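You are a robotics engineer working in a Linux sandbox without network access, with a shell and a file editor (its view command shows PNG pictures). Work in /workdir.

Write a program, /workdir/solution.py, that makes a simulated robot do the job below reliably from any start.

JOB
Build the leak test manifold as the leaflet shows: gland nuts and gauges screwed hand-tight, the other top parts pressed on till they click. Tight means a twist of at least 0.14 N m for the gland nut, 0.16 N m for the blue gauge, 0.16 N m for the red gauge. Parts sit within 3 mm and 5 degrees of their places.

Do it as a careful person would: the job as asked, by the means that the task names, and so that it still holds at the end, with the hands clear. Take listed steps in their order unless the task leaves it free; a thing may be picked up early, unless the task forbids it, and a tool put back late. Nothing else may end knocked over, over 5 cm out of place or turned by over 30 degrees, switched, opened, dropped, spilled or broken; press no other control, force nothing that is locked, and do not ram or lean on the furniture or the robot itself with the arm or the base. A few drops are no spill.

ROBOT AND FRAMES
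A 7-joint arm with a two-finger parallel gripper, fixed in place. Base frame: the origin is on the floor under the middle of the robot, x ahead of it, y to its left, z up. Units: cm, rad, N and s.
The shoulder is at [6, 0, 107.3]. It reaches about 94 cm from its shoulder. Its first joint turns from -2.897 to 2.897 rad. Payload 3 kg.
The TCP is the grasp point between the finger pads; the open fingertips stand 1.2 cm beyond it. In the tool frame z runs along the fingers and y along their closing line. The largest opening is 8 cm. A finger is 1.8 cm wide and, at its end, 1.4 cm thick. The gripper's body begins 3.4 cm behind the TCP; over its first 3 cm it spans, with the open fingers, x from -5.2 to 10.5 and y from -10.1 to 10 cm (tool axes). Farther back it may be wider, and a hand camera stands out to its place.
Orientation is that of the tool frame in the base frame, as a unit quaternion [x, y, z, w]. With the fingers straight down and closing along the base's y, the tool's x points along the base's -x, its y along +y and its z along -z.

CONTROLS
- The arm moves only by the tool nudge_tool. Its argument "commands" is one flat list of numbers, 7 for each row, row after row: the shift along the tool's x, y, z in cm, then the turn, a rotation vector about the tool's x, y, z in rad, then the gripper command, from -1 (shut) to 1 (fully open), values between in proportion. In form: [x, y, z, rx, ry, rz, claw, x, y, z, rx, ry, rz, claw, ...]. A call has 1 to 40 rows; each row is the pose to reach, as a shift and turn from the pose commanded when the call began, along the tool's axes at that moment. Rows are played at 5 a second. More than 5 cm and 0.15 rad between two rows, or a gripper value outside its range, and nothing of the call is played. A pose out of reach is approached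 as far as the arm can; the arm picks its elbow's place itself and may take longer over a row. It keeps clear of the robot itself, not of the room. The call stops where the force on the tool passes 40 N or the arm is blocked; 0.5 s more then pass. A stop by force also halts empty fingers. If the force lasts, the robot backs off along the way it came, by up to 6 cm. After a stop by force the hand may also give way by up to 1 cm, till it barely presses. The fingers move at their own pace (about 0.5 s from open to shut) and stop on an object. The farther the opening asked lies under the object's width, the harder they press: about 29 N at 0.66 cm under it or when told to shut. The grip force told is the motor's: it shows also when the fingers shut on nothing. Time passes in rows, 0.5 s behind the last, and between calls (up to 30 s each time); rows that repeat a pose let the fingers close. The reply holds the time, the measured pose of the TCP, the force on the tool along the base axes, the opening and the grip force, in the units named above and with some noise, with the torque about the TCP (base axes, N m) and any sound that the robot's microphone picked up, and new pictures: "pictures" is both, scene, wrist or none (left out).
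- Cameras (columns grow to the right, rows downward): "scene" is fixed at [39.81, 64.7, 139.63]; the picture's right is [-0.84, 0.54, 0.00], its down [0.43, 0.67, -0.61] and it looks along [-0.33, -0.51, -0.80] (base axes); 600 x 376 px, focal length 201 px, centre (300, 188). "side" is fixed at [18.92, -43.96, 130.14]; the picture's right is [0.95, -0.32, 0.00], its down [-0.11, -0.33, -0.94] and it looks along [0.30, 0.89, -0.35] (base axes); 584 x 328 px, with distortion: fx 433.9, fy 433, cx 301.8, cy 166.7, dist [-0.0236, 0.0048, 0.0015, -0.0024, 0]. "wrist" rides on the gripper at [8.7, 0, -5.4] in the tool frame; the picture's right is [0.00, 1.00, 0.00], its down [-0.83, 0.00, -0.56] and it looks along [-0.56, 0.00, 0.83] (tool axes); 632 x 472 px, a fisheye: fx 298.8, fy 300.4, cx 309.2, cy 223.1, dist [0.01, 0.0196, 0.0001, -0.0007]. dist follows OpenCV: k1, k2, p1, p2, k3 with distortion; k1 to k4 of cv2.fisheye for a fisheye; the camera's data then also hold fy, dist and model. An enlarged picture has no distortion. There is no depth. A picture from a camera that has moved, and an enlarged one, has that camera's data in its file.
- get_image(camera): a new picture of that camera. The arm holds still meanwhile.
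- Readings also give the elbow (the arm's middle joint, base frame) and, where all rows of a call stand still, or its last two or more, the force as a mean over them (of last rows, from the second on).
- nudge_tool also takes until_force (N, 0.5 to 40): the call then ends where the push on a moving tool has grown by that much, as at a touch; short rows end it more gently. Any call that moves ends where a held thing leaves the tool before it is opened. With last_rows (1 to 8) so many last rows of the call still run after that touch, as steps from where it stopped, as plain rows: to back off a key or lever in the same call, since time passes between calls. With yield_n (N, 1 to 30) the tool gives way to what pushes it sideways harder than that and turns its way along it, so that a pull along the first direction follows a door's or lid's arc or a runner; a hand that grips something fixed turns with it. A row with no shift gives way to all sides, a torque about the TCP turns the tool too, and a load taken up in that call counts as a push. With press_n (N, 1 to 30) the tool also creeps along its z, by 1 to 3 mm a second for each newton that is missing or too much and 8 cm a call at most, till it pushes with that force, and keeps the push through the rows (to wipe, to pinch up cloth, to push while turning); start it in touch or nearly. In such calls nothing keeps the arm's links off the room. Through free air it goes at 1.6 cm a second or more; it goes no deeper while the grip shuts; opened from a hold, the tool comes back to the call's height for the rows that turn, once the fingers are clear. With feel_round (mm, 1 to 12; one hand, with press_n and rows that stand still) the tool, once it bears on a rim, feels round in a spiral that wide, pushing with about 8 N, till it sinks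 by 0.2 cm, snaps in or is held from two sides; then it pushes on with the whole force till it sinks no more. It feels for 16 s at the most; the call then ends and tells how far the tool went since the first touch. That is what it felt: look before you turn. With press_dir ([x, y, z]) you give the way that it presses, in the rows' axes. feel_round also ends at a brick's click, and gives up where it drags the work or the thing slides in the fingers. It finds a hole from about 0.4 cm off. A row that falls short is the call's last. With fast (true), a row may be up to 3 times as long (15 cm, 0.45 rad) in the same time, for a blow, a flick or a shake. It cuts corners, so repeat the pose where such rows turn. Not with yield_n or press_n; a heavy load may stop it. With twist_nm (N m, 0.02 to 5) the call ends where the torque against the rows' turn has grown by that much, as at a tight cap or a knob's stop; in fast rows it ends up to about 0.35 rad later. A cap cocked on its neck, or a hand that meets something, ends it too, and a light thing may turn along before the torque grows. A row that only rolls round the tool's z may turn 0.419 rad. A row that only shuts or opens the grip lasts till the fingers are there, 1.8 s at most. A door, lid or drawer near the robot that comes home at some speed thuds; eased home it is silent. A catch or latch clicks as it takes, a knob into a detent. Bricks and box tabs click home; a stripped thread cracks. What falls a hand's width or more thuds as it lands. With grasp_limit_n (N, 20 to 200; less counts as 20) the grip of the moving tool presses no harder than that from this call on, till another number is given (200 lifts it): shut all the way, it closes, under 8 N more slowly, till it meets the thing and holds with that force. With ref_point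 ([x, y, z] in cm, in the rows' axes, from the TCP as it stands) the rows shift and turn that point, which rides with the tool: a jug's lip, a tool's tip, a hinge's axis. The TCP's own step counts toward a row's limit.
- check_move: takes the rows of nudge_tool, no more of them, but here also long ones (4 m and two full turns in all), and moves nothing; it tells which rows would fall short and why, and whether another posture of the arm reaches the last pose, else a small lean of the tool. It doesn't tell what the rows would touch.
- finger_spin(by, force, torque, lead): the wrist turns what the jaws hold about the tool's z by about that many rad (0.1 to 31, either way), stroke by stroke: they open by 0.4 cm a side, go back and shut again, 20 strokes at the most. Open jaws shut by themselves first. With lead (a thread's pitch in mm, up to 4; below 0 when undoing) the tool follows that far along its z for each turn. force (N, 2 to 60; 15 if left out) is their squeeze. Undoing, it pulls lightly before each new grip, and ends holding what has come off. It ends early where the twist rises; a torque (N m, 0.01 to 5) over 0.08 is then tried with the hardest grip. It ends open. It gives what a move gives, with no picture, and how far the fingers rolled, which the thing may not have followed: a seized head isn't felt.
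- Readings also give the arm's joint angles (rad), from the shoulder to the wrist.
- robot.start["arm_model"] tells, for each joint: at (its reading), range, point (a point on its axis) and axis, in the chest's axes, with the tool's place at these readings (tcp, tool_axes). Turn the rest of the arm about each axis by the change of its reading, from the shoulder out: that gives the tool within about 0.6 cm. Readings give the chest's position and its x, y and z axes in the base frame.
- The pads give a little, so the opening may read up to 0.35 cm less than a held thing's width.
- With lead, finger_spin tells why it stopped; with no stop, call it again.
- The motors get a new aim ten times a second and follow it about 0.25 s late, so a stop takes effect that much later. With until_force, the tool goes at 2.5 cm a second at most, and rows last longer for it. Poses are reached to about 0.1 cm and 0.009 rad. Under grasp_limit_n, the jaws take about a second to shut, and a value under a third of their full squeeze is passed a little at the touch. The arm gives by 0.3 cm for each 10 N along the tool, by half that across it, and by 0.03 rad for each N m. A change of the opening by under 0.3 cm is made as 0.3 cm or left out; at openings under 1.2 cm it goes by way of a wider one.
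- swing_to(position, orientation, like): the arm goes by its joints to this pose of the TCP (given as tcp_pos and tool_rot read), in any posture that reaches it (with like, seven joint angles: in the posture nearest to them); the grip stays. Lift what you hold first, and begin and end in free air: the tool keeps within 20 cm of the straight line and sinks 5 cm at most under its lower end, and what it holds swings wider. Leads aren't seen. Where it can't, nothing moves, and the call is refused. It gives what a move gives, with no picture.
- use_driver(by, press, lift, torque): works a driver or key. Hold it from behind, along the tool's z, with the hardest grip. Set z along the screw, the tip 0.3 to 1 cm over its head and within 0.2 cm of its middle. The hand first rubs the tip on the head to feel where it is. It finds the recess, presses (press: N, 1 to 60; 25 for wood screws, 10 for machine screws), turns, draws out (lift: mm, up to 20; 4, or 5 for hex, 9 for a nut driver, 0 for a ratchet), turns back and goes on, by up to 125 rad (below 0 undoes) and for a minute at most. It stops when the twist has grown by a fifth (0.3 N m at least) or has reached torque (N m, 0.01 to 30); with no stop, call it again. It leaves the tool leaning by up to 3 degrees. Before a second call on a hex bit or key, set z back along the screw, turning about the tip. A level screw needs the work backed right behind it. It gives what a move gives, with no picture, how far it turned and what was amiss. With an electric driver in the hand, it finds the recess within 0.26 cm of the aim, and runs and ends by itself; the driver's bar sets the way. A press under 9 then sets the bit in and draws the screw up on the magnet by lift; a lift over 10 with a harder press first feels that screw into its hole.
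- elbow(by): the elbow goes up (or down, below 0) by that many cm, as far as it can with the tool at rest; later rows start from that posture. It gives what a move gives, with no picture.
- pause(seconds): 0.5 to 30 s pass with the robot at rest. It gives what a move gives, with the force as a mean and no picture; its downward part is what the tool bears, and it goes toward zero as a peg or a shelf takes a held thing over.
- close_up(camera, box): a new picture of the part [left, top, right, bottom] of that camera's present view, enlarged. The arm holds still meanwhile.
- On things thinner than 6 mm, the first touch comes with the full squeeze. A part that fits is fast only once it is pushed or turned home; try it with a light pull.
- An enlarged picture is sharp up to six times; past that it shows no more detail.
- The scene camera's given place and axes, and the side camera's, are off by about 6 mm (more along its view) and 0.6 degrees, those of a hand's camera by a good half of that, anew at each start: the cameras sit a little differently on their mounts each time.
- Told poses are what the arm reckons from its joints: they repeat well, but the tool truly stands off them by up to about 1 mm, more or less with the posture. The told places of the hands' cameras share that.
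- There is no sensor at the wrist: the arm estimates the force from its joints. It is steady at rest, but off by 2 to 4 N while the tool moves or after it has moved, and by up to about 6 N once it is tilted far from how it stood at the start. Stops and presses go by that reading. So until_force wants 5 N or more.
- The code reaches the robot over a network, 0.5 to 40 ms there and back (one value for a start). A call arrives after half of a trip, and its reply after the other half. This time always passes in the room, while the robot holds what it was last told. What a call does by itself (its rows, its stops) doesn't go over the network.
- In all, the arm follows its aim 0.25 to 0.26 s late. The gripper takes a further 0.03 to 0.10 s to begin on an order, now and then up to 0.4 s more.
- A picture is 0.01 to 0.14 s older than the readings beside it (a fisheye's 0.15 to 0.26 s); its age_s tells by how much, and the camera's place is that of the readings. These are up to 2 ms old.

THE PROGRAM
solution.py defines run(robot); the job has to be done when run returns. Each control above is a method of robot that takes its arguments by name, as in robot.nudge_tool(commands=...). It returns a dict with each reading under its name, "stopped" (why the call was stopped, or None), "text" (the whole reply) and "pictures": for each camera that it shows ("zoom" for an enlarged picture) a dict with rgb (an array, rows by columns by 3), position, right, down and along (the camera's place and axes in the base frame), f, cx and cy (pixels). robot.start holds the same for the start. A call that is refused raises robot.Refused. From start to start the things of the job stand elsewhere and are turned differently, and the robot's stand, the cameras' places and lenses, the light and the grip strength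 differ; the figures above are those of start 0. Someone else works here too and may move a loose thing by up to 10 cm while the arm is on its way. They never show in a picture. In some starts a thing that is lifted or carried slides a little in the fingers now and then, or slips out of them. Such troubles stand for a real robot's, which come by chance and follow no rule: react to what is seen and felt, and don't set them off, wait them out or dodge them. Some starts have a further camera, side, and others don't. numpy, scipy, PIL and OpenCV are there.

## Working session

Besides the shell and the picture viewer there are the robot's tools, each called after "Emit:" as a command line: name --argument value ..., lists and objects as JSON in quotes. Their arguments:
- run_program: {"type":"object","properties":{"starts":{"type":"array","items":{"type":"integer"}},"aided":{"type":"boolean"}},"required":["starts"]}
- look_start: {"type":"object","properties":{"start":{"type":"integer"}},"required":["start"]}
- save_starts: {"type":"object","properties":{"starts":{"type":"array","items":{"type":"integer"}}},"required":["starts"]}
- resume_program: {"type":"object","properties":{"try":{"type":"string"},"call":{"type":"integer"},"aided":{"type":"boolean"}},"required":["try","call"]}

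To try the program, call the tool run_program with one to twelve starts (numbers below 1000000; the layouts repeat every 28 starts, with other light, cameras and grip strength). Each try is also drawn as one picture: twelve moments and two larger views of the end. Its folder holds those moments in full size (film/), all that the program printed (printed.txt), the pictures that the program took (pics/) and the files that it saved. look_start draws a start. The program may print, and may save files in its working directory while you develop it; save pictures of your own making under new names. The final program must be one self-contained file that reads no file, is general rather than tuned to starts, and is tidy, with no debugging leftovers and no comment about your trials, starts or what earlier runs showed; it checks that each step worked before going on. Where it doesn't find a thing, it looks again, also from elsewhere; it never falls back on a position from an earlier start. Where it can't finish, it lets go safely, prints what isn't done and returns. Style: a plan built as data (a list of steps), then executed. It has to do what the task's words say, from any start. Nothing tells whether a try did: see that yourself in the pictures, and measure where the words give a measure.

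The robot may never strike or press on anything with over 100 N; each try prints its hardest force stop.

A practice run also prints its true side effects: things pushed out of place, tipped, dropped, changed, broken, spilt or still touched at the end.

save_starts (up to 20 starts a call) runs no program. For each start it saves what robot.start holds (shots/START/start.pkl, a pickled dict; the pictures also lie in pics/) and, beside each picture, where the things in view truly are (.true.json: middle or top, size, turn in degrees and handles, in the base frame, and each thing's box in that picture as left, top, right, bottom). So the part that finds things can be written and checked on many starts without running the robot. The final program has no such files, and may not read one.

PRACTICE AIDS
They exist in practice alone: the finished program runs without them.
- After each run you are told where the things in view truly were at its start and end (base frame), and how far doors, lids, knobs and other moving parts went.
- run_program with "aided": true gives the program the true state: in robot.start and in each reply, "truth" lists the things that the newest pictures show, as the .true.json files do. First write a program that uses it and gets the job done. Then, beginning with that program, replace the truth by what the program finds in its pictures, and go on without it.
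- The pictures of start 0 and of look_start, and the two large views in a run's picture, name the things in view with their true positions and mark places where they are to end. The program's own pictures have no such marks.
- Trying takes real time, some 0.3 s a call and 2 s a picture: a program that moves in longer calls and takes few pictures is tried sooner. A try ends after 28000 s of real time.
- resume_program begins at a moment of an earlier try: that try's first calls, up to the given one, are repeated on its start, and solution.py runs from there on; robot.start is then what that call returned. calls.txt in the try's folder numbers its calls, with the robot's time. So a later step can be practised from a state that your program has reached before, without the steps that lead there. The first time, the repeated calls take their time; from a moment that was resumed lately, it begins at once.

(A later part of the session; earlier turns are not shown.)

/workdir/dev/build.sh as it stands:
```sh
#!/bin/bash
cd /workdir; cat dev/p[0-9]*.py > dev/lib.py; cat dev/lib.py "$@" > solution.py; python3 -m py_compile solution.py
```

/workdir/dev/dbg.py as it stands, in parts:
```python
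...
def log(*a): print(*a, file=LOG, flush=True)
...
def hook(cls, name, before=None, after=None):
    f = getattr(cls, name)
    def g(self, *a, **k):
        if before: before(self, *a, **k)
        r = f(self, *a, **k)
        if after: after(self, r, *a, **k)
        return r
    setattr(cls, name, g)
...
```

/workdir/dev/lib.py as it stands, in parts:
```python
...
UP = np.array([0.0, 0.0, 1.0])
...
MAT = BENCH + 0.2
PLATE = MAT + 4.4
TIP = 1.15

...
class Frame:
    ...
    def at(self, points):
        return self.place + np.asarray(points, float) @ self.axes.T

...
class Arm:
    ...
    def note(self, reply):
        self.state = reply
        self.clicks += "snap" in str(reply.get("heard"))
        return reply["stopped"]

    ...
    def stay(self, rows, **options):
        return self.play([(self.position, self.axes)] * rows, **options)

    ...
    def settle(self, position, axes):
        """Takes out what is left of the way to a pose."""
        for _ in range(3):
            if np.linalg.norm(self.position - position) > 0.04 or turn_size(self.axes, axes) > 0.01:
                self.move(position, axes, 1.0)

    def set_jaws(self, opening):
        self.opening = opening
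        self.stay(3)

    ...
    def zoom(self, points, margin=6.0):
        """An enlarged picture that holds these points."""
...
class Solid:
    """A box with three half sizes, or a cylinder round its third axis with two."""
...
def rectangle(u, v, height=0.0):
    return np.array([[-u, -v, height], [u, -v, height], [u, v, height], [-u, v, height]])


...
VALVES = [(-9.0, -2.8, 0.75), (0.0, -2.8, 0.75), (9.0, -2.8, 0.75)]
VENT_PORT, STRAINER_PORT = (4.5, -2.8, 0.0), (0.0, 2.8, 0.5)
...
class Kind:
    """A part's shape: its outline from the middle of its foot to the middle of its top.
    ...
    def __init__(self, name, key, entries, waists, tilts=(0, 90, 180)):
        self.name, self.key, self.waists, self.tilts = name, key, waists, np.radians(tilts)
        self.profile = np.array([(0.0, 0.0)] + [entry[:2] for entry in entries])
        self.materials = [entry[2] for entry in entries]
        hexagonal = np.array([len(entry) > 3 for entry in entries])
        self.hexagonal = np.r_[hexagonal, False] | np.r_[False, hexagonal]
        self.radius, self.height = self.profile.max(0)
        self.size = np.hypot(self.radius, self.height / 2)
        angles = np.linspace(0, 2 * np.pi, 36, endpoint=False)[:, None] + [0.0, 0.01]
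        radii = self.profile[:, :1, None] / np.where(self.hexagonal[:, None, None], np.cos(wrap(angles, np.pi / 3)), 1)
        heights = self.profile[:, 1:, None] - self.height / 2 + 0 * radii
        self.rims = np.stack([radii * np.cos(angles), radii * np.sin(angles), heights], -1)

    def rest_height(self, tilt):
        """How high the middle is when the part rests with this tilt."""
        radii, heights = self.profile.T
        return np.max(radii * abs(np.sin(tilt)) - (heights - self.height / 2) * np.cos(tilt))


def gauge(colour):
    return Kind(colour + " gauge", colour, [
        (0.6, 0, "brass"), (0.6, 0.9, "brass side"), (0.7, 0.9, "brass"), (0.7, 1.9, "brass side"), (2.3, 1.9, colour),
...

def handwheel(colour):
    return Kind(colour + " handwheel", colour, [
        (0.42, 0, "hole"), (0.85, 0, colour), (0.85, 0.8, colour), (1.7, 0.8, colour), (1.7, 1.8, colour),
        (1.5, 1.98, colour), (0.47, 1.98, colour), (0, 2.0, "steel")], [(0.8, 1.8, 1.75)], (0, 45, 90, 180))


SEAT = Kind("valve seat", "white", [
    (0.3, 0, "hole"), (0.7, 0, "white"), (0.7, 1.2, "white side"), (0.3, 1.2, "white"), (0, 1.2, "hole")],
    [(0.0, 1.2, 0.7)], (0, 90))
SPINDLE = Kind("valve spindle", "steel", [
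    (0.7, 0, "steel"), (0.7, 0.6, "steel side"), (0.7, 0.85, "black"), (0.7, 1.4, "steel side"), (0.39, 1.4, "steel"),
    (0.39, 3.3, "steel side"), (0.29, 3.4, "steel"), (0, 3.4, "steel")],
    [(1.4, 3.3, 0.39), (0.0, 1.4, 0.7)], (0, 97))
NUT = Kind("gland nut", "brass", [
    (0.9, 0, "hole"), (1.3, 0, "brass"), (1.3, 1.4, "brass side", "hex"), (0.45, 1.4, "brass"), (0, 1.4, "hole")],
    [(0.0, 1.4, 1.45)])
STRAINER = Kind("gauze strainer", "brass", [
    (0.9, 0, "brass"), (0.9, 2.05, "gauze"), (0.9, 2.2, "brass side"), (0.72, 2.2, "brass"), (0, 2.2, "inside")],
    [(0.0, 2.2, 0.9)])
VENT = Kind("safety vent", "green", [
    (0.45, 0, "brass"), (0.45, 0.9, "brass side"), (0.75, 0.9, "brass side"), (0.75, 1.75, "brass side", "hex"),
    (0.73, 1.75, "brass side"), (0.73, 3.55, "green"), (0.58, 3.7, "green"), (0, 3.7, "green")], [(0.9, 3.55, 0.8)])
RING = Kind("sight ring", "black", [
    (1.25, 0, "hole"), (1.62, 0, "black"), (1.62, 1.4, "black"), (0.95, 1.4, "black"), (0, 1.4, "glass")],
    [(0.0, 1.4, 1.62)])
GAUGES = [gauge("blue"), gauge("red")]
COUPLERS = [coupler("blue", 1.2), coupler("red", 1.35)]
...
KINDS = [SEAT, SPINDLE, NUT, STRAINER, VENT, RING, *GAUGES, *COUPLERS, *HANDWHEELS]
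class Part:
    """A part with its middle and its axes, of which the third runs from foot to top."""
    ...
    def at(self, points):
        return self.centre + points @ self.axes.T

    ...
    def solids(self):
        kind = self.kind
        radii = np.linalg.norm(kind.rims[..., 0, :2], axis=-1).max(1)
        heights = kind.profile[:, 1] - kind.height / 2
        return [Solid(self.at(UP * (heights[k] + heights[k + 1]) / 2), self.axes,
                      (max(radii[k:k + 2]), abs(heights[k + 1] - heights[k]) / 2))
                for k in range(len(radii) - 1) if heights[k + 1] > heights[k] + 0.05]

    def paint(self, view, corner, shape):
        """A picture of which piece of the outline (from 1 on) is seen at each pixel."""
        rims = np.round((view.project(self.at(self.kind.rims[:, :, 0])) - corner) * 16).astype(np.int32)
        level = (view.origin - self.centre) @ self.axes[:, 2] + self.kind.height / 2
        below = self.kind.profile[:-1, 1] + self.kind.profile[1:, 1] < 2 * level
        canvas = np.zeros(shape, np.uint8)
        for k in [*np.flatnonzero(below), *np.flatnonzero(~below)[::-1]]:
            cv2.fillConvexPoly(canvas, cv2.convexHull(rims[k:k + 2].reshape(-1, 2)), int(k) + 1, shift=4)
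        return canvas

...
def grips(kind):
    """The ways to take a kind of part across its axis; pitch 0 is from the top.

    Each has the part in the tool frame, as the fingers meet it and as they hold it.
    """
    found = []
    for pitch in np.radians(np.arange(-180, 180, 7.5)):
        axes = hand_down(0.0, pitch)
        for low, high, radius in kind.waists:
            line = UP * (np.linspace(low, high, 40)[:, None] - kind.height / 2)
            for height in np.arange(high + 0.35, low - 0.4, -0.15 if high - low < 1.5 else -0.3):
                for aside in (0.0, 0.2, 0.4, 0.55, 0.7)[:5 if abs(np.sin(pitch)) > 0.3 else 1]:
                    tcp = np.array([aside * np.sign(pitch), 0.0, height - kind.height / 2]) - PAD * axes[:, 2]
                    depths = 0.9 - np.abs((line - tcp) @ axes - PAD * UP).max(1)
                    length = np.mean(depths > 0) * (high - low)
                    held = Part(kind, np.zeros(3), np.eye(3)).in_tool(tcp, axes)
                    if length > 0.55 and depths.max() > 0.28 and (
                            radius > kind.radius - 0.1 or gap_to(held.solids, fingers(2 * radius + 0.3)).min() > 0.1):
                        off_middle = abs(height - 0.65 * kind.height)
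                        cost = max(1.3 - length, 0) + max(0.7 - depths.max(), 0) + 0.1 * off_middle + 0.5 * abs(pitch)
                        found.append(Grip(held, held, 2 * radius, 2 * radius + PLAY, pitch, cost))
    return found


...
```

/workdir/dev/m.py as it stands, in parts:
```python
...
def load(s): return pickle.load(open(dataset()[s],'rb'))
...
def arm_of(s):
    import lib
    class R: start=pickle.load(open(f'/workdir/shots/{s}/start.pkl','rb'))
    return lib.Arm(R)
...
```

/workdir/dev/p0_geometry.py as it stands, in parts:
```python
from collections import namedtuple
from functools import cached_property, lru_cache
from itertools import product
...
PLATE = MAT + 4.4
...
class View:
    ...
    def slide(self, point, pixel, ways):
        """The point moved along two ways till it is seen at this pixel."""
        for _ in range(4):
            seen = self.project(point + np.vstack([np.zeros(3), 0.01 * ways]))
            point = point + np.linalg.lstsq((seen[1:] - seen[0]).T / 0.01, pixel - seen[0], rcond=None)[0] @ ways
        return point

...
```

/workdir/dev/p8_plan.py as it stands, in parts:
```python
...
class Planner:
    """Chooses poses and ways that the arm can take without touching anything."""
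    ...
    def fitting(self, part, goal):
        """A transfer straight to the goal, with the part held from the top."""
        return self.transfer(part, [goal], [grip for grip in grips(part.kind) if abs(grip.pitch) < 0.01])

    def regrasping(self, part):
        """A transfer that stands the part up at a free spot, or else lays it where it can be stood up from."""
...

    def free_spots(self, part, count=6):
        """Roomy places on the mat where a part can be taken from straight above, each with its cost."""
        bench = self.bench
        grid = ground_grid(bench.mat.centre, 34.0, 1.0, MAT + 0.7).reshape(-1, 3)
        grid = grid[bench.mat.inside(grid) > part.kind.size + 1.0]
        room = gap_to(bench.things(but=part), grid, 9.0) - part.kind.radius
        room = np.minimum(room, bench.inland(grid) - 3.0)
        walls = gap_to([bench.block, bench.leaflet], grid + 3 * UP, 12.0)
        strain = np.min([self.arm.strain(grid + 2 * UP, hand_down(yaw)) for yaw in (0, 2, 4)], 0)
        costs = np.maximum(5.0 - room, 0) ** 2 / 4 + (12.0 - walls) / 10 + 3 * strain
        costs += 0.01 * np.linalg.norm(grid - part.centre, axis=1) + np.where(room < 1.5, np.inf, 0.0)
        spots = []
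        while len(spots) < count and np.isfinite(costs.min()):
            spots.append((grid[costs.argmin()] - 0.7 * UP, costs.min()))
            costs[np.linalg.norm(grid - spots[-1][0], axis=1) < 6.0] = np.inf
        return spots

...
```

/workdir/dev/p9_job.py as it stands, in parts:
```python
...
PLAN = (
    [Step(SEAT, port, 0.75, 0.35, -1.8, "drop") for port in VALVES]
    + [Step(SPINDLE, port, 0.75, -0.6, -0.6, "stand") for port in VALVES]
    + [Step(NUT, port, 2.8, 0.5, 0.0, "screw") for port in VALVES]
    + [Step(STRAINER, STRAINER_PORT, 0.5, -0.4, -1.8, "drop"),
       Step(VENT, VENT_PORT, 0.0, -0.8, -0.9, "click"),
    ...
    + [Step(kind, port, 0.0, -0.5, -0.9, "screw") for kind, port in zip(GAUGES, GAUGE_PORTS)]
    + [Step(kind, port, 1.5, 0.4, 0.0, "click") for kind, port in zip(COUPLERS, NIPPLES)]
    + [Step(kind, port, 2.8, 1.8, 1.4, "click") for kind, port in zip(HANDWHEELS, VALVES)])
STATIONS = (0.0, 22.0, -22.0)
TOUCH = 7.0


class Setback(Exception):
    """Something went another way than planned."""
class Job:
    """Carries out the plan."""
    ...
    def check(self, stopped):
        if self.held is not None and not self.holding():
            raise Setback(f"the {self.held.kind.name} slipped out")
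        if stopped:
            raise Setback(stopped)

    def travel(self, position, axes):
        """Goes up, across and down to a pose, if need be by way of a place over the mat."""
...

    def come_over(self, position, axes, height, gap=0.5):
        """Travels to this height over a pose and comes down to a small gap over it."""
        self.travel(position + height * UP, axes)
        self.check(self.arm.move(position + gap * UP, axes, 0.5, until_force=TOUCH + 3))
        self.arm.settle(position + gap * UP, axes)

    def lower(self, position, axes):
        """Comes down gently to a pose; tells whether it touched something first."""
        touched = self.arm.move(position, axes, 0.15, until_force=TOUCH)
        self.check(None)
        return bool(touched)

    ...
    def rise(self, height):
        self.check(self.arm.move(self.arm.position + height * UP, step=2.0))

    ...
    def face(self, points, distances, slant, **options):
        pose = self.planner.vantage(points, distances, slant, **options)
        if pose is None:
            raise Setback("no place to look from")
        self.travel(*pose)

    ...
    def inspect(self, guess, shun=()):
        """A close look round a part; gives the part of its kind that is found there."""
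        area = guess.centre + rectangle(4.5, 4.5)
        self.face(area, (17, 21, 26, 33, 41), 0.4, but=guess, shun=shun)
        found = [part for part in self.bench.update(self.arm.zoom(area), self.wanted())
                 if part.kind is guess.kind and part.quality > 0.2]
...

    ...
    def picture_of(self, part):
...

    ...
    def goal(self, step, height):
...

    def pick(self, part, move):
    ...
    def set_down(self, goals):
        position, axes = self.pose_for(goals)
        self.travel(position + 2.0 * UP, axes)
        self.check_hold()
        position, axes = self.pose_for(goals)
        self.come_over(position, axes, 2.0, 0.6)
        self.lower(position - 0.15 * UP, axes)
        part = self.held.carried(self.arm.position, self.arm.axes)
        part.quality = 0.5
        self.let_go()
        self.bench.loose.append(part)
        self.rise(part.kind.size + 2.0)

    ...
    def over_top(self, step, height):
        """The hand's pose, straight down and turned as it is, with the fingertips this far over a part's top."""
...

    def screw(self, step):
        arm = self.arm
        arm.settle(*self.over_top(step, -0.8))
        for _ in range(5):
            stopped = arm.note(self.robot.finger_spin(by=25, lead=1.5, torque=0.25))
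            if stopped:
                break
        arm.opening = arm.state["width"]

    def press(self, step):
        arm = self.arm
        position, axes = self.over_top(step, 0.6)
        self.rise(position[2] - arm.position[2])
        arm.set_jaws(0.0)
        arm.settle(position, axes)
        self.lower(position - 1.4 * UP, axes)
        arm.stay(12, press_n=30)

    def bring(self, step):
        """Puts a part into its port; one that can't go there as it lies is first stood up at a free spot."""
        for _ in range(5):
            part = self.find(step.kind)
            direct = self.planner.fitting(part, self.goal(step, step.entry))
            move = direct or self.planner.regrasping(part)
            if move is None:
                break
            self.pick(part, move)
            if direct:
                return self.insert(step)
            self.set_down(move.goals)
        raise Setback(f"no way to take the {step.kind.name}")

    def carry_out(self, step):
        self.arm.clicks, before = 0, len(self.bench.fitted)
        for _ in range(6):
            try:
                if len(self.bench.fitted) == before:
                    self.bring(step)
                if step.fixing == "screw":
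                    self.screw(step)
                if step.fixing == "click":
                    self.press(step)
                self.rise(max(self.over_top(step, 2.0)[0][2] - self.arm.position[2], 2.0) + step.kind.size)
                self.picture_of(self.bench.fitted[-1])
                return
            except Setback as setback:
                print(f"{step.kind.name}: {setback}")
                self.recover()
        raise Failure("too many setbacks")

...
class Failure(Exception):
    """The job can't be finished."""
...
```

View /workdir/pics/m.png

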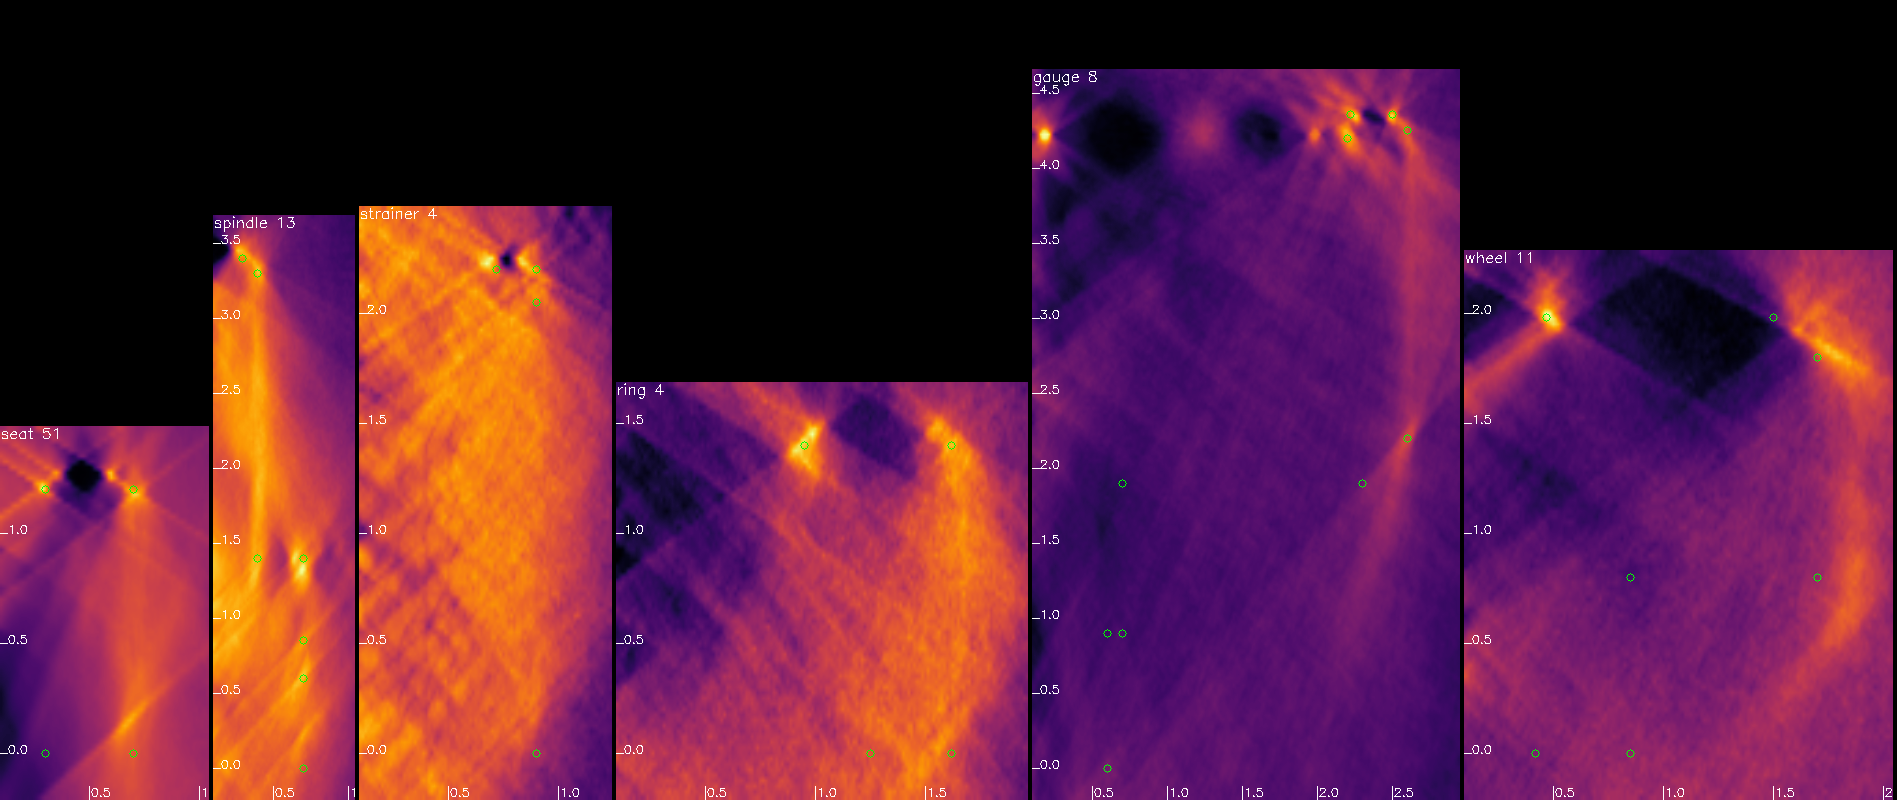

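```bash
cd /workdir && cat dev/t18.py | head -50; cp dev/p5_parts.py /tmp/p5_old.py
cat > dev/ed.py <<'E'
def sub(path, old, new, count=1):
    path = '/workdir/dev/' + path
    s = open(path).read(); assert old in s, (path, old); open(path, 'w').write(s.replace(old, new, count))
def between(path, first, last, new):
    path = '/workdir/dev/' + path
    s = open(path).read(); a = s.index(first); b = s.index(last, a) if last else len(s); open(path, 'w').write(s[:a] + new + s[b:])
E
cd dev; python3 - <<'E'
from ed import *
between('p5_parts.py', 'def handwheel', 'NUT = ', '''def handwheel(colour):
    return Kind(colour + " handwheel", colour, [
        (0.42, 0, "hole"), (0.85, 0, colour), (0.85, 0.8, colour), (1.8, 0.8, colour), (1.8, 1.85, colour),
        (1.61, 2.0, colour), (0.47, 2.0, colour), (0.47, 2.05, "steel"), (0, 2.05, "steel")],
        [(0.8, 1.85, 1.8)], (0, 45, 90, 180))


SEAT = Kind("valve seat", "white", [
    (0.3, 0, "hole"), (0.6, 0, "white"), (0.7, 0.1, "white side"), (0.7, 1.1, "white side"), (0.6, 1.2, "white"),
    (0.32, 1.2, "white"), (0, 1.2, "hole")], [(0.0, 1.2, 0.7)], (0, 90))
SPINDLE = Kind("valve spindle", "steel", [
    (0.58, 0, "steel"), (0.7, 0.13, "steel side"), (0.7, 0.57, "steel side"), (0.7, 0.79, "black"),
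    (0.7, 1.32, "steel side"), (0.39, 1.36, "steel"), (0.39, 3.27, "steel side"), (0.27, 3.4, "steel"),
    (0, 3.4, "steel")], [(1.4, 3.3, 0.39), (0.0, 1.4, 0.7)], (0, 97))
''')
between('p5_parts.py', 'STRAINER = ', 'VENT = ', '''STRAINER = Kind("gauze strainer", "brass", [
    (0.85, 0, "brass"), (0.9, 0.15, "brass side"), (0.9, 2.05, "gauze"), (0.87, 2.2, "brass side"),
    (0.68, 2.2, "brass"), (0, 2.2, "inside")], [(0.0, 2.2, 0.9)])
''')
between('p5_parts.py', 'RING = ', 'GAUGES = ', '''RING = Kind("sight ring", "black", [
    (1.25, 0, "hole"), (1.6, 0, "black"), (1.66, 0.1, "black"), (1.66, 1.3, "black"), (1.55, 1.4, "black"),
    (0.96, 1.4, "black"), (0, 1.4, "glass")], [(0.0, 1.4, 1.66)])
''')
between('p5_parts.py', '''        kind = self.kind
        radii = np.linalg.norm(kind.rims''', '    def paint', '''        return [Solid(self.at(UP * (low + high - self.kind.height) / 2), self.axes, (radius, (high - low) / 2))
                for low, high, radius in self.kind.drums]

''')
sub('p5_parts.py', '''heights], -1)

    def rest_height''', '''heights], -1)
        self.drums, widest = [], radii.max((1, 2))
        for k in np.flatnonzero(np.diff(self.profile[:, 1]) > 0.06):
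            (low, high), radius = self.profile[k:k + 2, 1], widest[k:k + 2].max()
            if self.drums and abs(radius - self.drums[-1][2]) < 0.11:
                low, _, before = self.drums.pop()
                radius = max(radius, before)
            self.drums.append((low, high, radius))

    def rest_height''')
sub('p0_geometry.py', 'TIP = 1.15', 'TIP = 1.2')
E
./build.sh; python3 -c "
from lib import *
for k in KINDS: print(k.name, np.round(k.drums,2).tolist())"
```

```text
from lib import *
from m import *
import sys,time
from multiprocessing import Pool
cv2.setNumThreads(1)
C=pickle.load(open('calib.pkl','rb'))
def lens(a,d,k):
    full=[v for v in d['views'][:k] if v['tag']=='full'][-1]
    return full['pic']
def one(s):
    d=load(s); m,p,yaw=C[s]; t0=time.time(); b=Bench(Frame(p,yaw)); b.furnish(b.manifold,[View(v['pic'],m) for v in d['views'] if v['tag']=='full']); a=arm_of(s)
    for k,v in enumerate(d['views']):
        if v['tag']!='tile': continue
        V=View(dict(v['pic'],lens=lens(a,d,k)),m); b.update(V,KINDS)
    msg=[];used=[];err=[]
    for t_ in d['things']:
        c=[q for q in b.loose if np.linalg.norm((q.centre-t_['centre'])[:2])<1.3]
        if not c or c[0].kind.name!=t_['name'] or abs(np.degrees(c[0].tilt)-t_['tilt'])>20:
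            msg.append('%s/%d->%s'%(t_['name'].split()[1],t_['tilt'],'%s/%d q%d'%(c[0].kind.name.split()[1],np.degrees(c[0].tilt),100*c[0].quality) if c else None))
        used+=c
    print(s,'%.0fs'%(time.time()-t0),len(b.loose),'mat',b.manifold.local(b.mat.centre)[:2].round(1),'rack',b.manifold.local(b.rack.centre)[:2].round(1),msg,'extra',['%s%d'%(q.kind.name.split()[1][:4],100*q.quality) for q in b.loose if q not in used],flush=True)
    return s,b
if __name__=='__main__':
    pickle.dump({s:(b,[q.kind.name for q in b.loose]) for s,b in Pool(2).imap(one,list(dataset()))},open('benches.pkl','wb'))
valve seat [[0.0, 1.2, 0.7]]
valve spindle [[0.0, 1.32, 0.7], [1.36, 3.4, 0.39]]
gland nut [[0.0, 1.4, 1.5]]
gauze strainer [[0.0, 2.2, 0.9]]
safety vent [[0.0, 0.9, 0.45], [0.9, 1.75, 0.87], [1.75, 3.7, 0.73]]
sight ring [[0.0, 1.4, 1.66]]
blue gauge [[0.0, 1.9, 0.7], [1.9, 4.36, 2.6]]
red gauge [[0.0, 1.9, 0.7], [1.9, 4.36, 2.6]]
blue coupler [[0.0, 3.9, 1.2], [3.9, 4.6, 0.53]]
red coupler [[0.0, 3.9, 1.35], [3.9, 4.6, 0.53]]
blue handwheel [[0.0, 0.8, 0.85], [0.8, 2.0, 1.8]]
yellow handwheel [[0.0, 0.8, 0.85], [0.8, 2.0, 1.8]]
red handwheel [[0.0, 0.8, 0.85], [0.8, 2.0, 1.8]]
```

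```bash
cd /workdir/dev && OMP_NUM_THREADS=1 python3 t18.py 2>&1 | cut -c1-230; cat t19.py
```

```text
1 13s 19 mat [ 0.  -6.5] rack [24.5 -2.4] [] extra ['hand86', 'hand84', 'hand84']
0 15s 19 mat [-0.  -6.5] rack [24.4 -2.7] [] extra ['hand87', 'hand83', 'hand81']
2 11s 19 mat [ 0.  -6.5] rack [24.5 -2.4] [] extra ['hand91', 'hand85', 'hand83']
4 18s 19 mat [-0.1 -6.4] rack [24.5 -2.5] [] extra ['hand86', 'hand82']
5 15s 19 mat [-0.  -6.6] rack [24.4 -2.6] [] extra ['hand90', 'hand89']
6 14s 19 mat [-0.1 -6.5] rack [24.4 -2.5] [] extra ['hand92', 'hand85', 'hand80']
7 16s 18 mat [-0.1 -6.4] rack [24.5 -2.5] ['gauge/0->None'] extra ['hand94', 'hand85', 'hand84']
8 16s 19 mat [-0.1 -6.4] rack [24.5 -2.5] [] extra ['hand87', 'hand82']
9 15s 19 mat [-0.1 -6.5] rack [24.4 -2.5] [] extra ['hand91', 'hand88', 'hand86']
11 13s 19 mat [ 0.1 -6.4] rack [24.5 -2.4] [] extra ['hand92', 'hand85', 'hand82']
14 10s 19 mat [ 0.  -6.5] rack [24.5 -2.5] [] extra ['hand90', 'hand87']
12 20s 19 mat [-0.1 -6.5] rack [24.4 -2.5] [] extra ['hand91', 'hand88', 'hand85']
18 14s 19 mat [ 0.  -6.5] rack [24.5 -2.5] [] extra ['hand87', 'hand83', 'hand71']
17 18s 19 mat [ 0.1 -6.5] rack [24.1 -3. ] ['strainer/0->strainer/179 q69'] extra ['hand85', 'hand84', 'hand83']
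22 13s 19 mat [ 0.1 -6.4] rack [24.6 -2.4] [] extra ['hand93', 'hand92', 'hand91']
20 13s 18 mat [ 0.  -6.5] rack [24.5 -2.4] ['nut/7->None'] extra ['hand88', 'hand82', 'hand74']
26 14s 19 mat [ 0.1 -6.5] rack [24.5 -2.5] [] extra ['hand93', 'hand90', 'hand86']
from lib import *
from m import *
import sys,time
from multiprocessing import Pool
cv2.setNumThreads(1)
B=pickle.load(open('benches.pkl','rb')); K={k.name:k for k in KINDS}
def one(s):
    b,names=B[s]; a=arm_of(s); pl=Planner(a,b); out=[]; t0=time.time()
    for q,n in zip(b.loose,names): q.kind=K[n]
    for st in PLAN:
        c=[q for q in b.loose if q.kind is st.kind]
        if not c: out.append('NO '+st.kind.name); continue
        q=c[0]; at=lambda h:Part(st.kind,b.at(*st.port[:2],PLATE+h+st.kind.height/2),np.eye(3)); tag=''; loc=b.manifold.local(q.centre)[:2].round().astype(int).tolist(); tilt=int(np.degrees(q.tilt))
        for n in range(3):
            t=pl.fitting(q,at(st.entry))
            if t: break
            t=pl.regrasping(q)
            if not t: tag+='FAIL'; break
            b.loose.remove(q); r=pl.placing(t.grip.held,t.goals,t.grip.width+PLAY,b.things(),t.axes)[1:]; q=t.grip.held.carried(*r); b.loose.append(q)
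            tag+='%s%s(%d,%d,c%.1f)'%('S' if q.tilt<.1 else 'L','' if t.grip.met is t.grip.held else '*',np.degrees(t.grip.pitch),np.degrees(angle_between(t.axes[:,2],-UP)),t.cost)
        else: tag+='LOOP'
        if tag: out.append('%s%s/%d %s'%(st.kind.name.split()[1][:4],loc,tilt,tag))
        b.loose.remove(q); b.fitted.append(at(st.home))
    return s,'%.0fs'%(time.time()-t0),out
if __name__=='__main__':
    print([len(grips(k)) for k in KINDS])
    for r in Pool(2).imap(one,[int(x) for x in sys.argv[1:]] or list(B)): print(r[0],r[1],'; '.join(r[2]),flush=True)
```

```bash
cd /workdir/dev && python3 - <<'E'
from ed import *
sub('p9_job.py', '1.5, 0.4, 0.0, "click"', '1.5, 0.1, 0.0, "click"')
sub('p9_job.py', '2.8, 1.8, 1.4, "click"', '2.8, 1.5, 1.4, "click"')
between('p9_job.py', '    def come_over', '    def lower', '''    def come_over(self, position, axes, height, gap):
        """Travels to this height over a pose and comes down to a gap over it, or to a touch just short of that."""
        arm = self.arm
        self.travel(position + height * UP, axes)
        if arm.move(position + gap * UP, axes, 0.5, until_force=TOUCH + 3):
            gap, wanted = arm.position[2] + 0.05 - position[2], gap
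            self.check(gap > wanted + 0.3 and "something is in the way")
        arm.settle(position + gap * UP, axes)

''')
sub('p9_job.py', 'self.lower(position - 0.15 * UP, axes)', 'self.lower(position - 0.35 * UP, axes)')
between('p9_job.py', '        for _ in range(4):\n            self.lower', '            self.check(None)\n        else', '''        beyond, slack = (0.0, 0.14) if step.fixing == "drop" else (0.4, 0.22)
        for push in (8, 8, 12, 16):
            self.lower(np.r_[arm.position[:2], position[2] - beyond], axes)
            if arm.position[2] < position[2] + slack:
                break
            arm.stay(3, press_n=push, feel_round=3.5)
''')
between('p9_job.py', '    def screw', '    def bring', '''    def screw(self, step):
        arm, turned = self.arm, 0.0
        arm.settle(*self.over_top(step, -0.8))
        for _ in range(6):
            stopped = arm.note(self.robot.finger_spin(by=25, lead=PITCH, torque=TWIST))
            arm.opening, turned = arm.state["width"], turned + arm.state["fingers rolled"]
            if stopped:
                break
        if not stopped or turned < 12:
            raise Failure(f"the {step.kind.name} turned {turned:.0f} rad: {stopped}")

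    def press(self, step):
        arm = self.arm
        position, axes = self.over_top(step, 0.6)
        self.rise(position[2] - arm.position[2])
        arm.set_jaws(0.0)
        arm.settle(position, axes)
        self.lower(position - 1.2 * UP, axes)
        for push in (18, 26, 30, 30):
            if not arm.clicks:
                arm.stay(8, press_n=push)
        if not arm.clicks:
            raise Setback(f"the {step.kind.name} hasn't clicked")

    def make_room(self, step):
        """Moves parts away from the manifold that would be hard to get at when their turn has come."""
        bench, first = self.bench, PLAN.index(step)
        for last, later in enumerate(PLAN):
            if last > first and all(other.kind is not later.kind for other in PLAN[last + 1:]):
                fitted = [self.goal(other, other.home) for other in PLAN[first:last]]
                for part in [part for part in bench.loose if part.kind is later.kind and part.quality > 0.3]:
                    if bench.block.gap(part.centre) < 9.0 and self.planner.hemmed_in(part, self.goal(later, later.entry), fitted):
                        part = self.inspect(part)
                        move = part and self.planner.regrasping(part)
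                        if move:
                            self.pick(part, move)
                            self.set_down(move.goals)

''')
sub('p9_job.py', 'TOUCH = 7.0\n', 'TOUCH = 7.0\nPITCH, TWIST = 1.5, 0.25\n')
sub('p9_job.py', '''            try:
                if len(self.bench.fitted) == before:
''', '''            try:
                if len(self.bench.fitted) == before:
                    if step.kind in (SPINDLE, VENT) and step.port in (VALVES[0], VENT_PORT):
                        self.make_room(step)
''')
sub('p9_job.py', '''                self.picture_of(self.bench.fitted[-1])
''', '')
sub('p8_plan.py', '''    def free_spots''', '''    def hemmed_in(self, part, goal, fitted):
        """Whether a part will be much harder to take once these others are fitted."""
        costs = []
        for more in (fitted, []):
            bench = copy(self.bench)
            bench.fitted = self.bench.fitted + more
            bench.loose = [other for other in bench.loose if all(other.kind is not gone.kind for gone in fitted)
                           or other is part]
            planner = Planner(self.arm, bench)
            move = planner.fitting(part, goal) or planner.regrasping(part)
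            costs.append(move.cost if move else 20.0)
            if costs[0] < 5.0:
                return False
        return costs[0] > costs[1] + 0.5

    def free_spots''')
sub('p0_geometry.py', 'from functools', 'from copy import copy\nfrom functools')
E
cat > e2.py <<'E'
def top_look(j, step, tag):
    area = j.bench.at(*step.port[:2], PLATE + 1) + rectangle(3.5, 3.5)
    try: j.face(area, (17, 20, 24), 0.0)
    except Setback: return
    j.arm.zoom(area); SHOTS[-1]['tag'] = tag
_co = Job.carry_out
def carry_out(j, step):
    STEP[0] = PLAN.index(step)
    top_look(j, step, 'before'); _co(j, step); top_look(j, step, 'after')
Job.carry_out = carry_out
hook(Job, 'make_room', lambda j, s: log('  make_room'), lambda j, r, s: log('  made room'))
E
./build.sh dev/dbg.py dev/e2.py; OMP_NUM_THREADS=1 python3 t19.py 2>&1 | cut -c1-330
```

```text
[2258, 3362, 2606, 1770, 2132, 2606, 1758, 1758, 2726, 2726, 2156, 2156, 2156]
0 5s seat[2, -21]/0 S(0,0,c0.9)S(0,0,c0.7)S(0,0,c0.7)LOOP; seat[7, -20]/0 S(0,0,c1.1)S(0,0,c0.7)S(0,0,c0.7)LOOP; seat[-3, -17]/0 S(0,0,c0.6)S(0,0,c0.6)S(0,0,c0.6)LOOP; vent[18, 2]/90 L*(-75,18,c7.1)S(59,30,c3.2); coup[-22, 6]/90 L*(90,30,c6.0)S(59,30,c2.3); coup[-5, 8]/89 FAIL; hand[4, 7]/0 S(14,14,c1.7)
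1 8s seat[-15, -17]/0 S(0,0,c0.4)S(0,0,c0.4)S(0,0,c0.4)LOOP; seat[8, -13]/0 S(0,0,c0.9)S(0,0,c0.4)S(0,0,c0.4)LOOP; seat[-16, -8]/0 S(0,0,c0.5)S(0,0,c0.3)S(0,0,c0.3)LOOP; vent[16, -11]/89 L(-90,0,c5.0)S(59,30,c3.2); coup[2, -9]/90 L*(90,0,c6.2)S(59,30,c2.4); coup[-8, -16]/90 L(-82,7,c3.5)S(59,30,c2.3); hand[4, 8]/0 S(14,14,c1.4);
2 4s seat[-19, 5]/0 S(0,0,c0.7)S(0,0,c0.4)S(0,0,c0.4)LOOP; seat[5, 9]/0 S(0,0,c0.9)S(0,0,c0.4)S(0,0,c0.4)LOOP; seat[-2, -7]/0 S(0,0,c2.8)S(0,0,c0.4)S(0,0,c0.4)LOOP; vent[18, 4]/90 L*(90,0,c6.9)S(59,30,c3.3); gaug[26, -21]/1 S(29,29,c1.1); coup[-18, -16]/87 S(59,27,c2.6); coup[-20, -6]/89 L(97,7,c3.8)S(59,30,c2.2)
4 5s seat[3, 7]/0 S(0,0,c2.6)S(0,0,c0.6)S(0,0,c0.6)LOOP; seat[-4, -12]/0 S(0,0,c1.2)S(0,0,c0.6)S(0,0,c0.6)LOOP; seat[-19, -12]/0 S(0,0,c0.7)S(0,0,c0.6)S(0,0,c0.6)LOOP; nut[-24, -6]/0 S(-7,7,c1.1); vent[6, -15]/92 S(59,32,c5.0); coup[-27, 2]/91 L(119,28,c5.7)S(59,30,c2.5); coup[-9, -14]/89 L(-82,6,c3.8)S(59,30,c2.4); hand[-7, 8]/
5 4s seat[10, 9]/0 S(0,0,c0.9)S(0,0,c0.4)S(0,0,c0.4)LOOP; seat[-18, 4]/0 S(0,0,c1.9)S(0,0,c0.4)S(0,0,c0.4)LOOP; seat[-19, -3]/0 S(0,0,c1.0)S(0,0,c0.4)S(0,0,c0.4)LOOP; spin[34, -8]/96 L(-97,0,c6.1)S(59,30,c3.9); vent[-3, -21]/88 S(59,28,c3.7); coup[-18, -14]/92 S(59,32,c4.0); coup[-29, 0]/91 L*(90,30,c5.3)S(59,30,c2.2); hand[-10,
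6 5s seat[-8, -9]/0 S(0,0,c0.8)S(0,0,c0.7)S(0,0,c0.7)LOOP; seat[-27, -8]/0 S(-14,14,c1.3)S(0,0,c0.7)S(0,0,c0.7)LOOP; seat[-17, -8]/0 S(0,0,c0.8)S(0,0,c0.7)S(0,0,c0.7)LOOP; vent[10, -7]/91 L*(90,1,c8.9)S(59,30,c3.2); ring[-21, 2]/0 S(22,22,c2.2); gaug[17, 3]/46 S(-29,16,c1.9); coup[-1, 8]/87 L(82,5,c5.1)S(59,30,c2.3); coup[-27, 2
7 5s seat[-6, -21]/0 S(0,0,c0.7)S(0,0,c0.5)S(0,0,c0.5)LOOP; seat[-20, -4]/0 S(0,0,c0.6)S(0,0,c0.5)S(0,0,c0.5)LOOP; seat[-20, 1]/0 S(0,0,c0.7)S(0,0,c0.5)S(0,0,c0.5)LOOP; vent[16, -4]/91 L*(90,1,c7.7)S(59,30,c3.2); NO red gauge; coup[-7, -8]/90 L*(75,18,c6.5)S(59,30,c2.2); coup[0, 8]/92 L*(90,2,c7.0)S(59,30,c2.1)
8 5s seat[-15, -15]/0 S(0,0,c0.7)S(0,0,c0.7)S(0,0,c0.7)LOOP; seat[-6, -13]/0 S(0,0,c0.5)S(0,0,c0.4)S(0,0,c0.4)LOOP; seat[-26, -18]/0 S(0,0,c0.6)S(0,0,c0.4)S(0,0,c0.4)LOOP; spin[34, -7]/99 L(-90,9,c5.6)S(59,30,c4.1); nut[-25, -3]/0 S(22,22,c1.6); vent[-1, 8]/88 L(90,1,c7.3)S(59,30,c3.6); ring[-28, -11]/0 S(14,14,c1.1); gaug[22, 1
9 7s seat[10, -14]/0 S(0,0,c0.5)S(0,0,c0.4)S(0,0,c0.4)LOOP; seat[2, -18]/0 S(0,0,c0.5)S(0,0,c0.4)S(0,0,c0.4)LOOP; seat[-6, -22]/0 S(0,0,c0.6)S(0,0,c0.3)S(0,0,c0.3)LOOP; vent[1, 9]/89 L(-90,0,c6.5)S(59,30,c3.8); gaug[32, 3]/90 L(-82,7,c3.6)S(-37,52,c1.7); coup[-19, -4]/90 L(90,10,c6.0)S(59,30,c2.3); coup[-7, -15]/89 S(59,29,c3.3)
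11 5s seat[22, -20]/0 S(7,7,c1.5)S(0,0,c0.5)S(0,0,c0.5)LOOP; seat[19, -17]/0 S(0,0,c1.0)S(0,0,c0.5)S(0,0,c0.5)LOOP; seat[-21, 9]/0 S(0,0,c0.9)S(0,0,c0.5)S(0,0,c0.5)LOOP; nut[-30, -19]/7 S(22,15,c1.5); vent[26, -17]/87 L(112,25,c6.0)S(59,30,c3.1); coup[-20, -22]/91 S(59,31,c2.7); coup[-19, -15]/90 S(59,30,c2.3); hand[-12, 7]/0 S(
12 5s seat[4, -19]/0 S(0,0,c0.8)S(0,0,c0.7)S(0,0,c0.7)LOOP; seat[17, -16]/0 S(0,0,c1.3)S(0,0,c0.7)S(0,0,c0.7)LOOP; seat[17, 4]/0 S(-7,7,c3.2)S(0,0,c0.7)S(0,0,c0.7)LOOP; nut[-22, 7]/0 S(29,29,c2.9); vent[13, -7]/89 FAIL; coup[-21, -18]/89 S(59,29,c2.8); coup[-23, 0]/90 L(112,22,c5.6)S(59,30,c2.7)
14 3s seat[-6, 8]/0 S(7,7,c1.2)S(0,0,c0.5)S(0,0,c0.5)LOOP; seat[-14, -16]/0 S(0,0,c0.5)S(0,0,c0.4)S(0,0,c0.4)LOOP; seat[-19, -6]/0 S(0,0,c0.6)S(0,0,c0.4)S(0,0,c0.4)LOOP; vent[19, -21]/89 S(59,29,c5.6); gaug[28, 12]/90 L(-90,0,c3.5)S(-37,52,c1.8); coup[-20, -20]/90 S(59,30,c3.6); coup[-28, -18]/91 S(59,31,c3.0)
17 8s seat[13, -13]/0 S(0,0,c0.7)S(0,0,c0.3)S(0,0,c0.3)LOOP; seat[-22, -16]/0 S(0,0,c0.4)S(0,0,c0.3)S(0,0,c0.3)LOOP; seat[9, 7]/0 S(0,0,c3.1)S(0,0,c0.3)S(0,0,c0.3)LOOP; stra[-21, -1]/179 L(-119,59,c9.8)S(-37,52,c4.5); vent[-6, -17]/88 S(59,28,c3.8); gaug[32, 3]/89 L(-105,15,c3.6)S(-37,52,c1.7); coup[2, -15]/87 L(-75,12,c3.8)S(59
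18 4s seat[-7, -16]/0 S(0,0,c0.5)S(0,0,c0.4)S(0,0,c0.4)LOOP; seat[10, -10]/0 S(0,0,c0.6)S(0,0,c0.4)S(0,0,c0.4)LOOP; seat[5, 10]/0 S(0,0,c1.9)S(0,0,c0.4)S(0,0,c0.4)LOOP; vent[18, -13]/90 L(-90,0,c6.4)S(59,30,c3.8); coup[-5, 8]/87 L*(97,10,c6.4)S(59,30,c2.3); coup[-25, 4]/90 S(59,30,c2.8)
20 4s seat[-10, -13]/0 S(0,0,c0.5)S(0,0,c0.4)S(0,0,c0.4)LOOP; seat[-21, 6]/0 S(14,14,c1.8)S(0,0,c0.4)S(0,0,c0.4)LOOP; seat[-20, 0]/0 S(7,7,c1.6)S(0,0,c0.4)S(0,0,c0.4)LOOP; spin[-25, 0]/3 S(-22,22,c0.7); NO gland nut; vent[32, 5]/91 L*(90,1,c6.6)S(59,30,c3.1); coup[-11, -23]/83 S(59,23,c1.8); coup[-21, -6]/92 L(-97,5,c4.2)S(59,30
22 4s seat[-16, -21]/0 S(0,0,c0.8)S(0,0,c0.6)S(0,0,c0.6)LOOP; seat[-27, -15]/0 S(0,0,c0.4)S(0,0,c0.4)S(0,0,c0.4)LOOP; seat[9, -8]/0 S(-7,7,c1.3)S(0,0,c0.4)S(0,0,c0.4)LOOP; spin[14, 7]/0 S(-14,14,c2.9); vent[12, -18]/85 S(59,25,c2.7); gaug[23, -15]/0 S(14,14,c0.5); gaug[19, 5]/46 S(-22,23,c3.8); coup[-3, -16]/92 L(90,2,c4.5)S(59,
26 4s seat[-9, -8]/0 S(-7,7,c1.2)S(0,0,c0.5)S(0,0,c0.5)LOOP; seat[0, 8]/0 S(7,7,c1.5)S(0,0,c0.5)S(0,0,c0.5)LOOP; seat[-19, 6]/0 S(0,0,c0.7)S(0,0,c0.5)S(0,0,c0.5)LOOP; spin[16, 5]/0 S(-14,14,c1.9); vent[1, -15]/86 L(82,4,c6.3)S(59,30,c2.9); gaug[26, 9]/0 S(45,45,c3.6); coup[-14, -11]/89 S(59,29,c3.2); coup[-7, -19]/90 S(59,32,c4.
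```

```bash
cd /workdir/dev && python3 - <<'E'
from ed import *
sub('p8_plan.py', '-0.15 if high - low < 1.5 else -0.3', '-0.1 if high - low < 1.3 else -0.25')
E
./build.sh dev/dbg.py dev/e2.py; OMP_NUM_THREADS=1 python3 t19.py 2>&1 | grep -oE "^[0-9]+ [0-9]+s|[a-z]+\[[^;]*(LOOP|FAIL)" | tr '\n' ' '; python3 -c "
from lib import *
from m import *
B=pickle.load(open('benches.pkl','rb')); K={k.name:k for k in KINDS}
b,names=B[1]
for q,n in zip(b.loose,names): q.kind=K[n]
pl=Planner(arm_of(1),b)
for st in PLAN:
    q=[q for q in b.loose if q.kind is st.kind][0]
    q=Part(q.kind,b.at(0,-24,MAT+q.kind.height/2),np.eye(3))
    t=pl.fitting(q,Part(st.kind,b.at(*st.port[:2],PLATE+st.entry+st.kind.height/2),np.eye(3))); print(st.kind.name,t and t.grip.held.centre.round(2))
    b.fitted.append(Part(st.kind,b.at(*st.port[:2],PLATE+st.home+st.kind.height/2),np.eye(3)))
"
```

```text
0 4s coup[-5, 8]/89 FAIL 1 7s 2 3s 4 4s hand[-7, 8]/0 FAIL 5 3s 6 4s 7 4s 8 4s 9 5s 11 3s 12 4s vent[13, -7]/89 FAIL 14 2s 17 7s 18 3s 20 3s 22 3s 26 3s valve seat [0.  0.  1.1]
valve seat [0.  0.  1.1]
valve seat [0.  0.  1.1]
valve spindle [0.   0.   1.45]
valve spindle [0.   0.   1.45]
valve spindle [0.   0.   1.45]
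gland nut [0.   0.   0.55]
gland nut [0.   0.   0.55]
gland nut [0.   0.   0.55]
gauze strainer [0.   0.   1.45]
safety vent [0.   0.   1.05]
sight ring [0.  0.  0.8]
blue gauge [0.   0.   1.17]
red gauge [0.   0.   1.92]
blue coupler [0.  0.  1.2]
red coupler [0.  0.  1.2]
blue handwheel [0.   0.   0.82]
yellow handwheel [0.   0.   0.82]
red handwheel [0.   0.   0.72]
```

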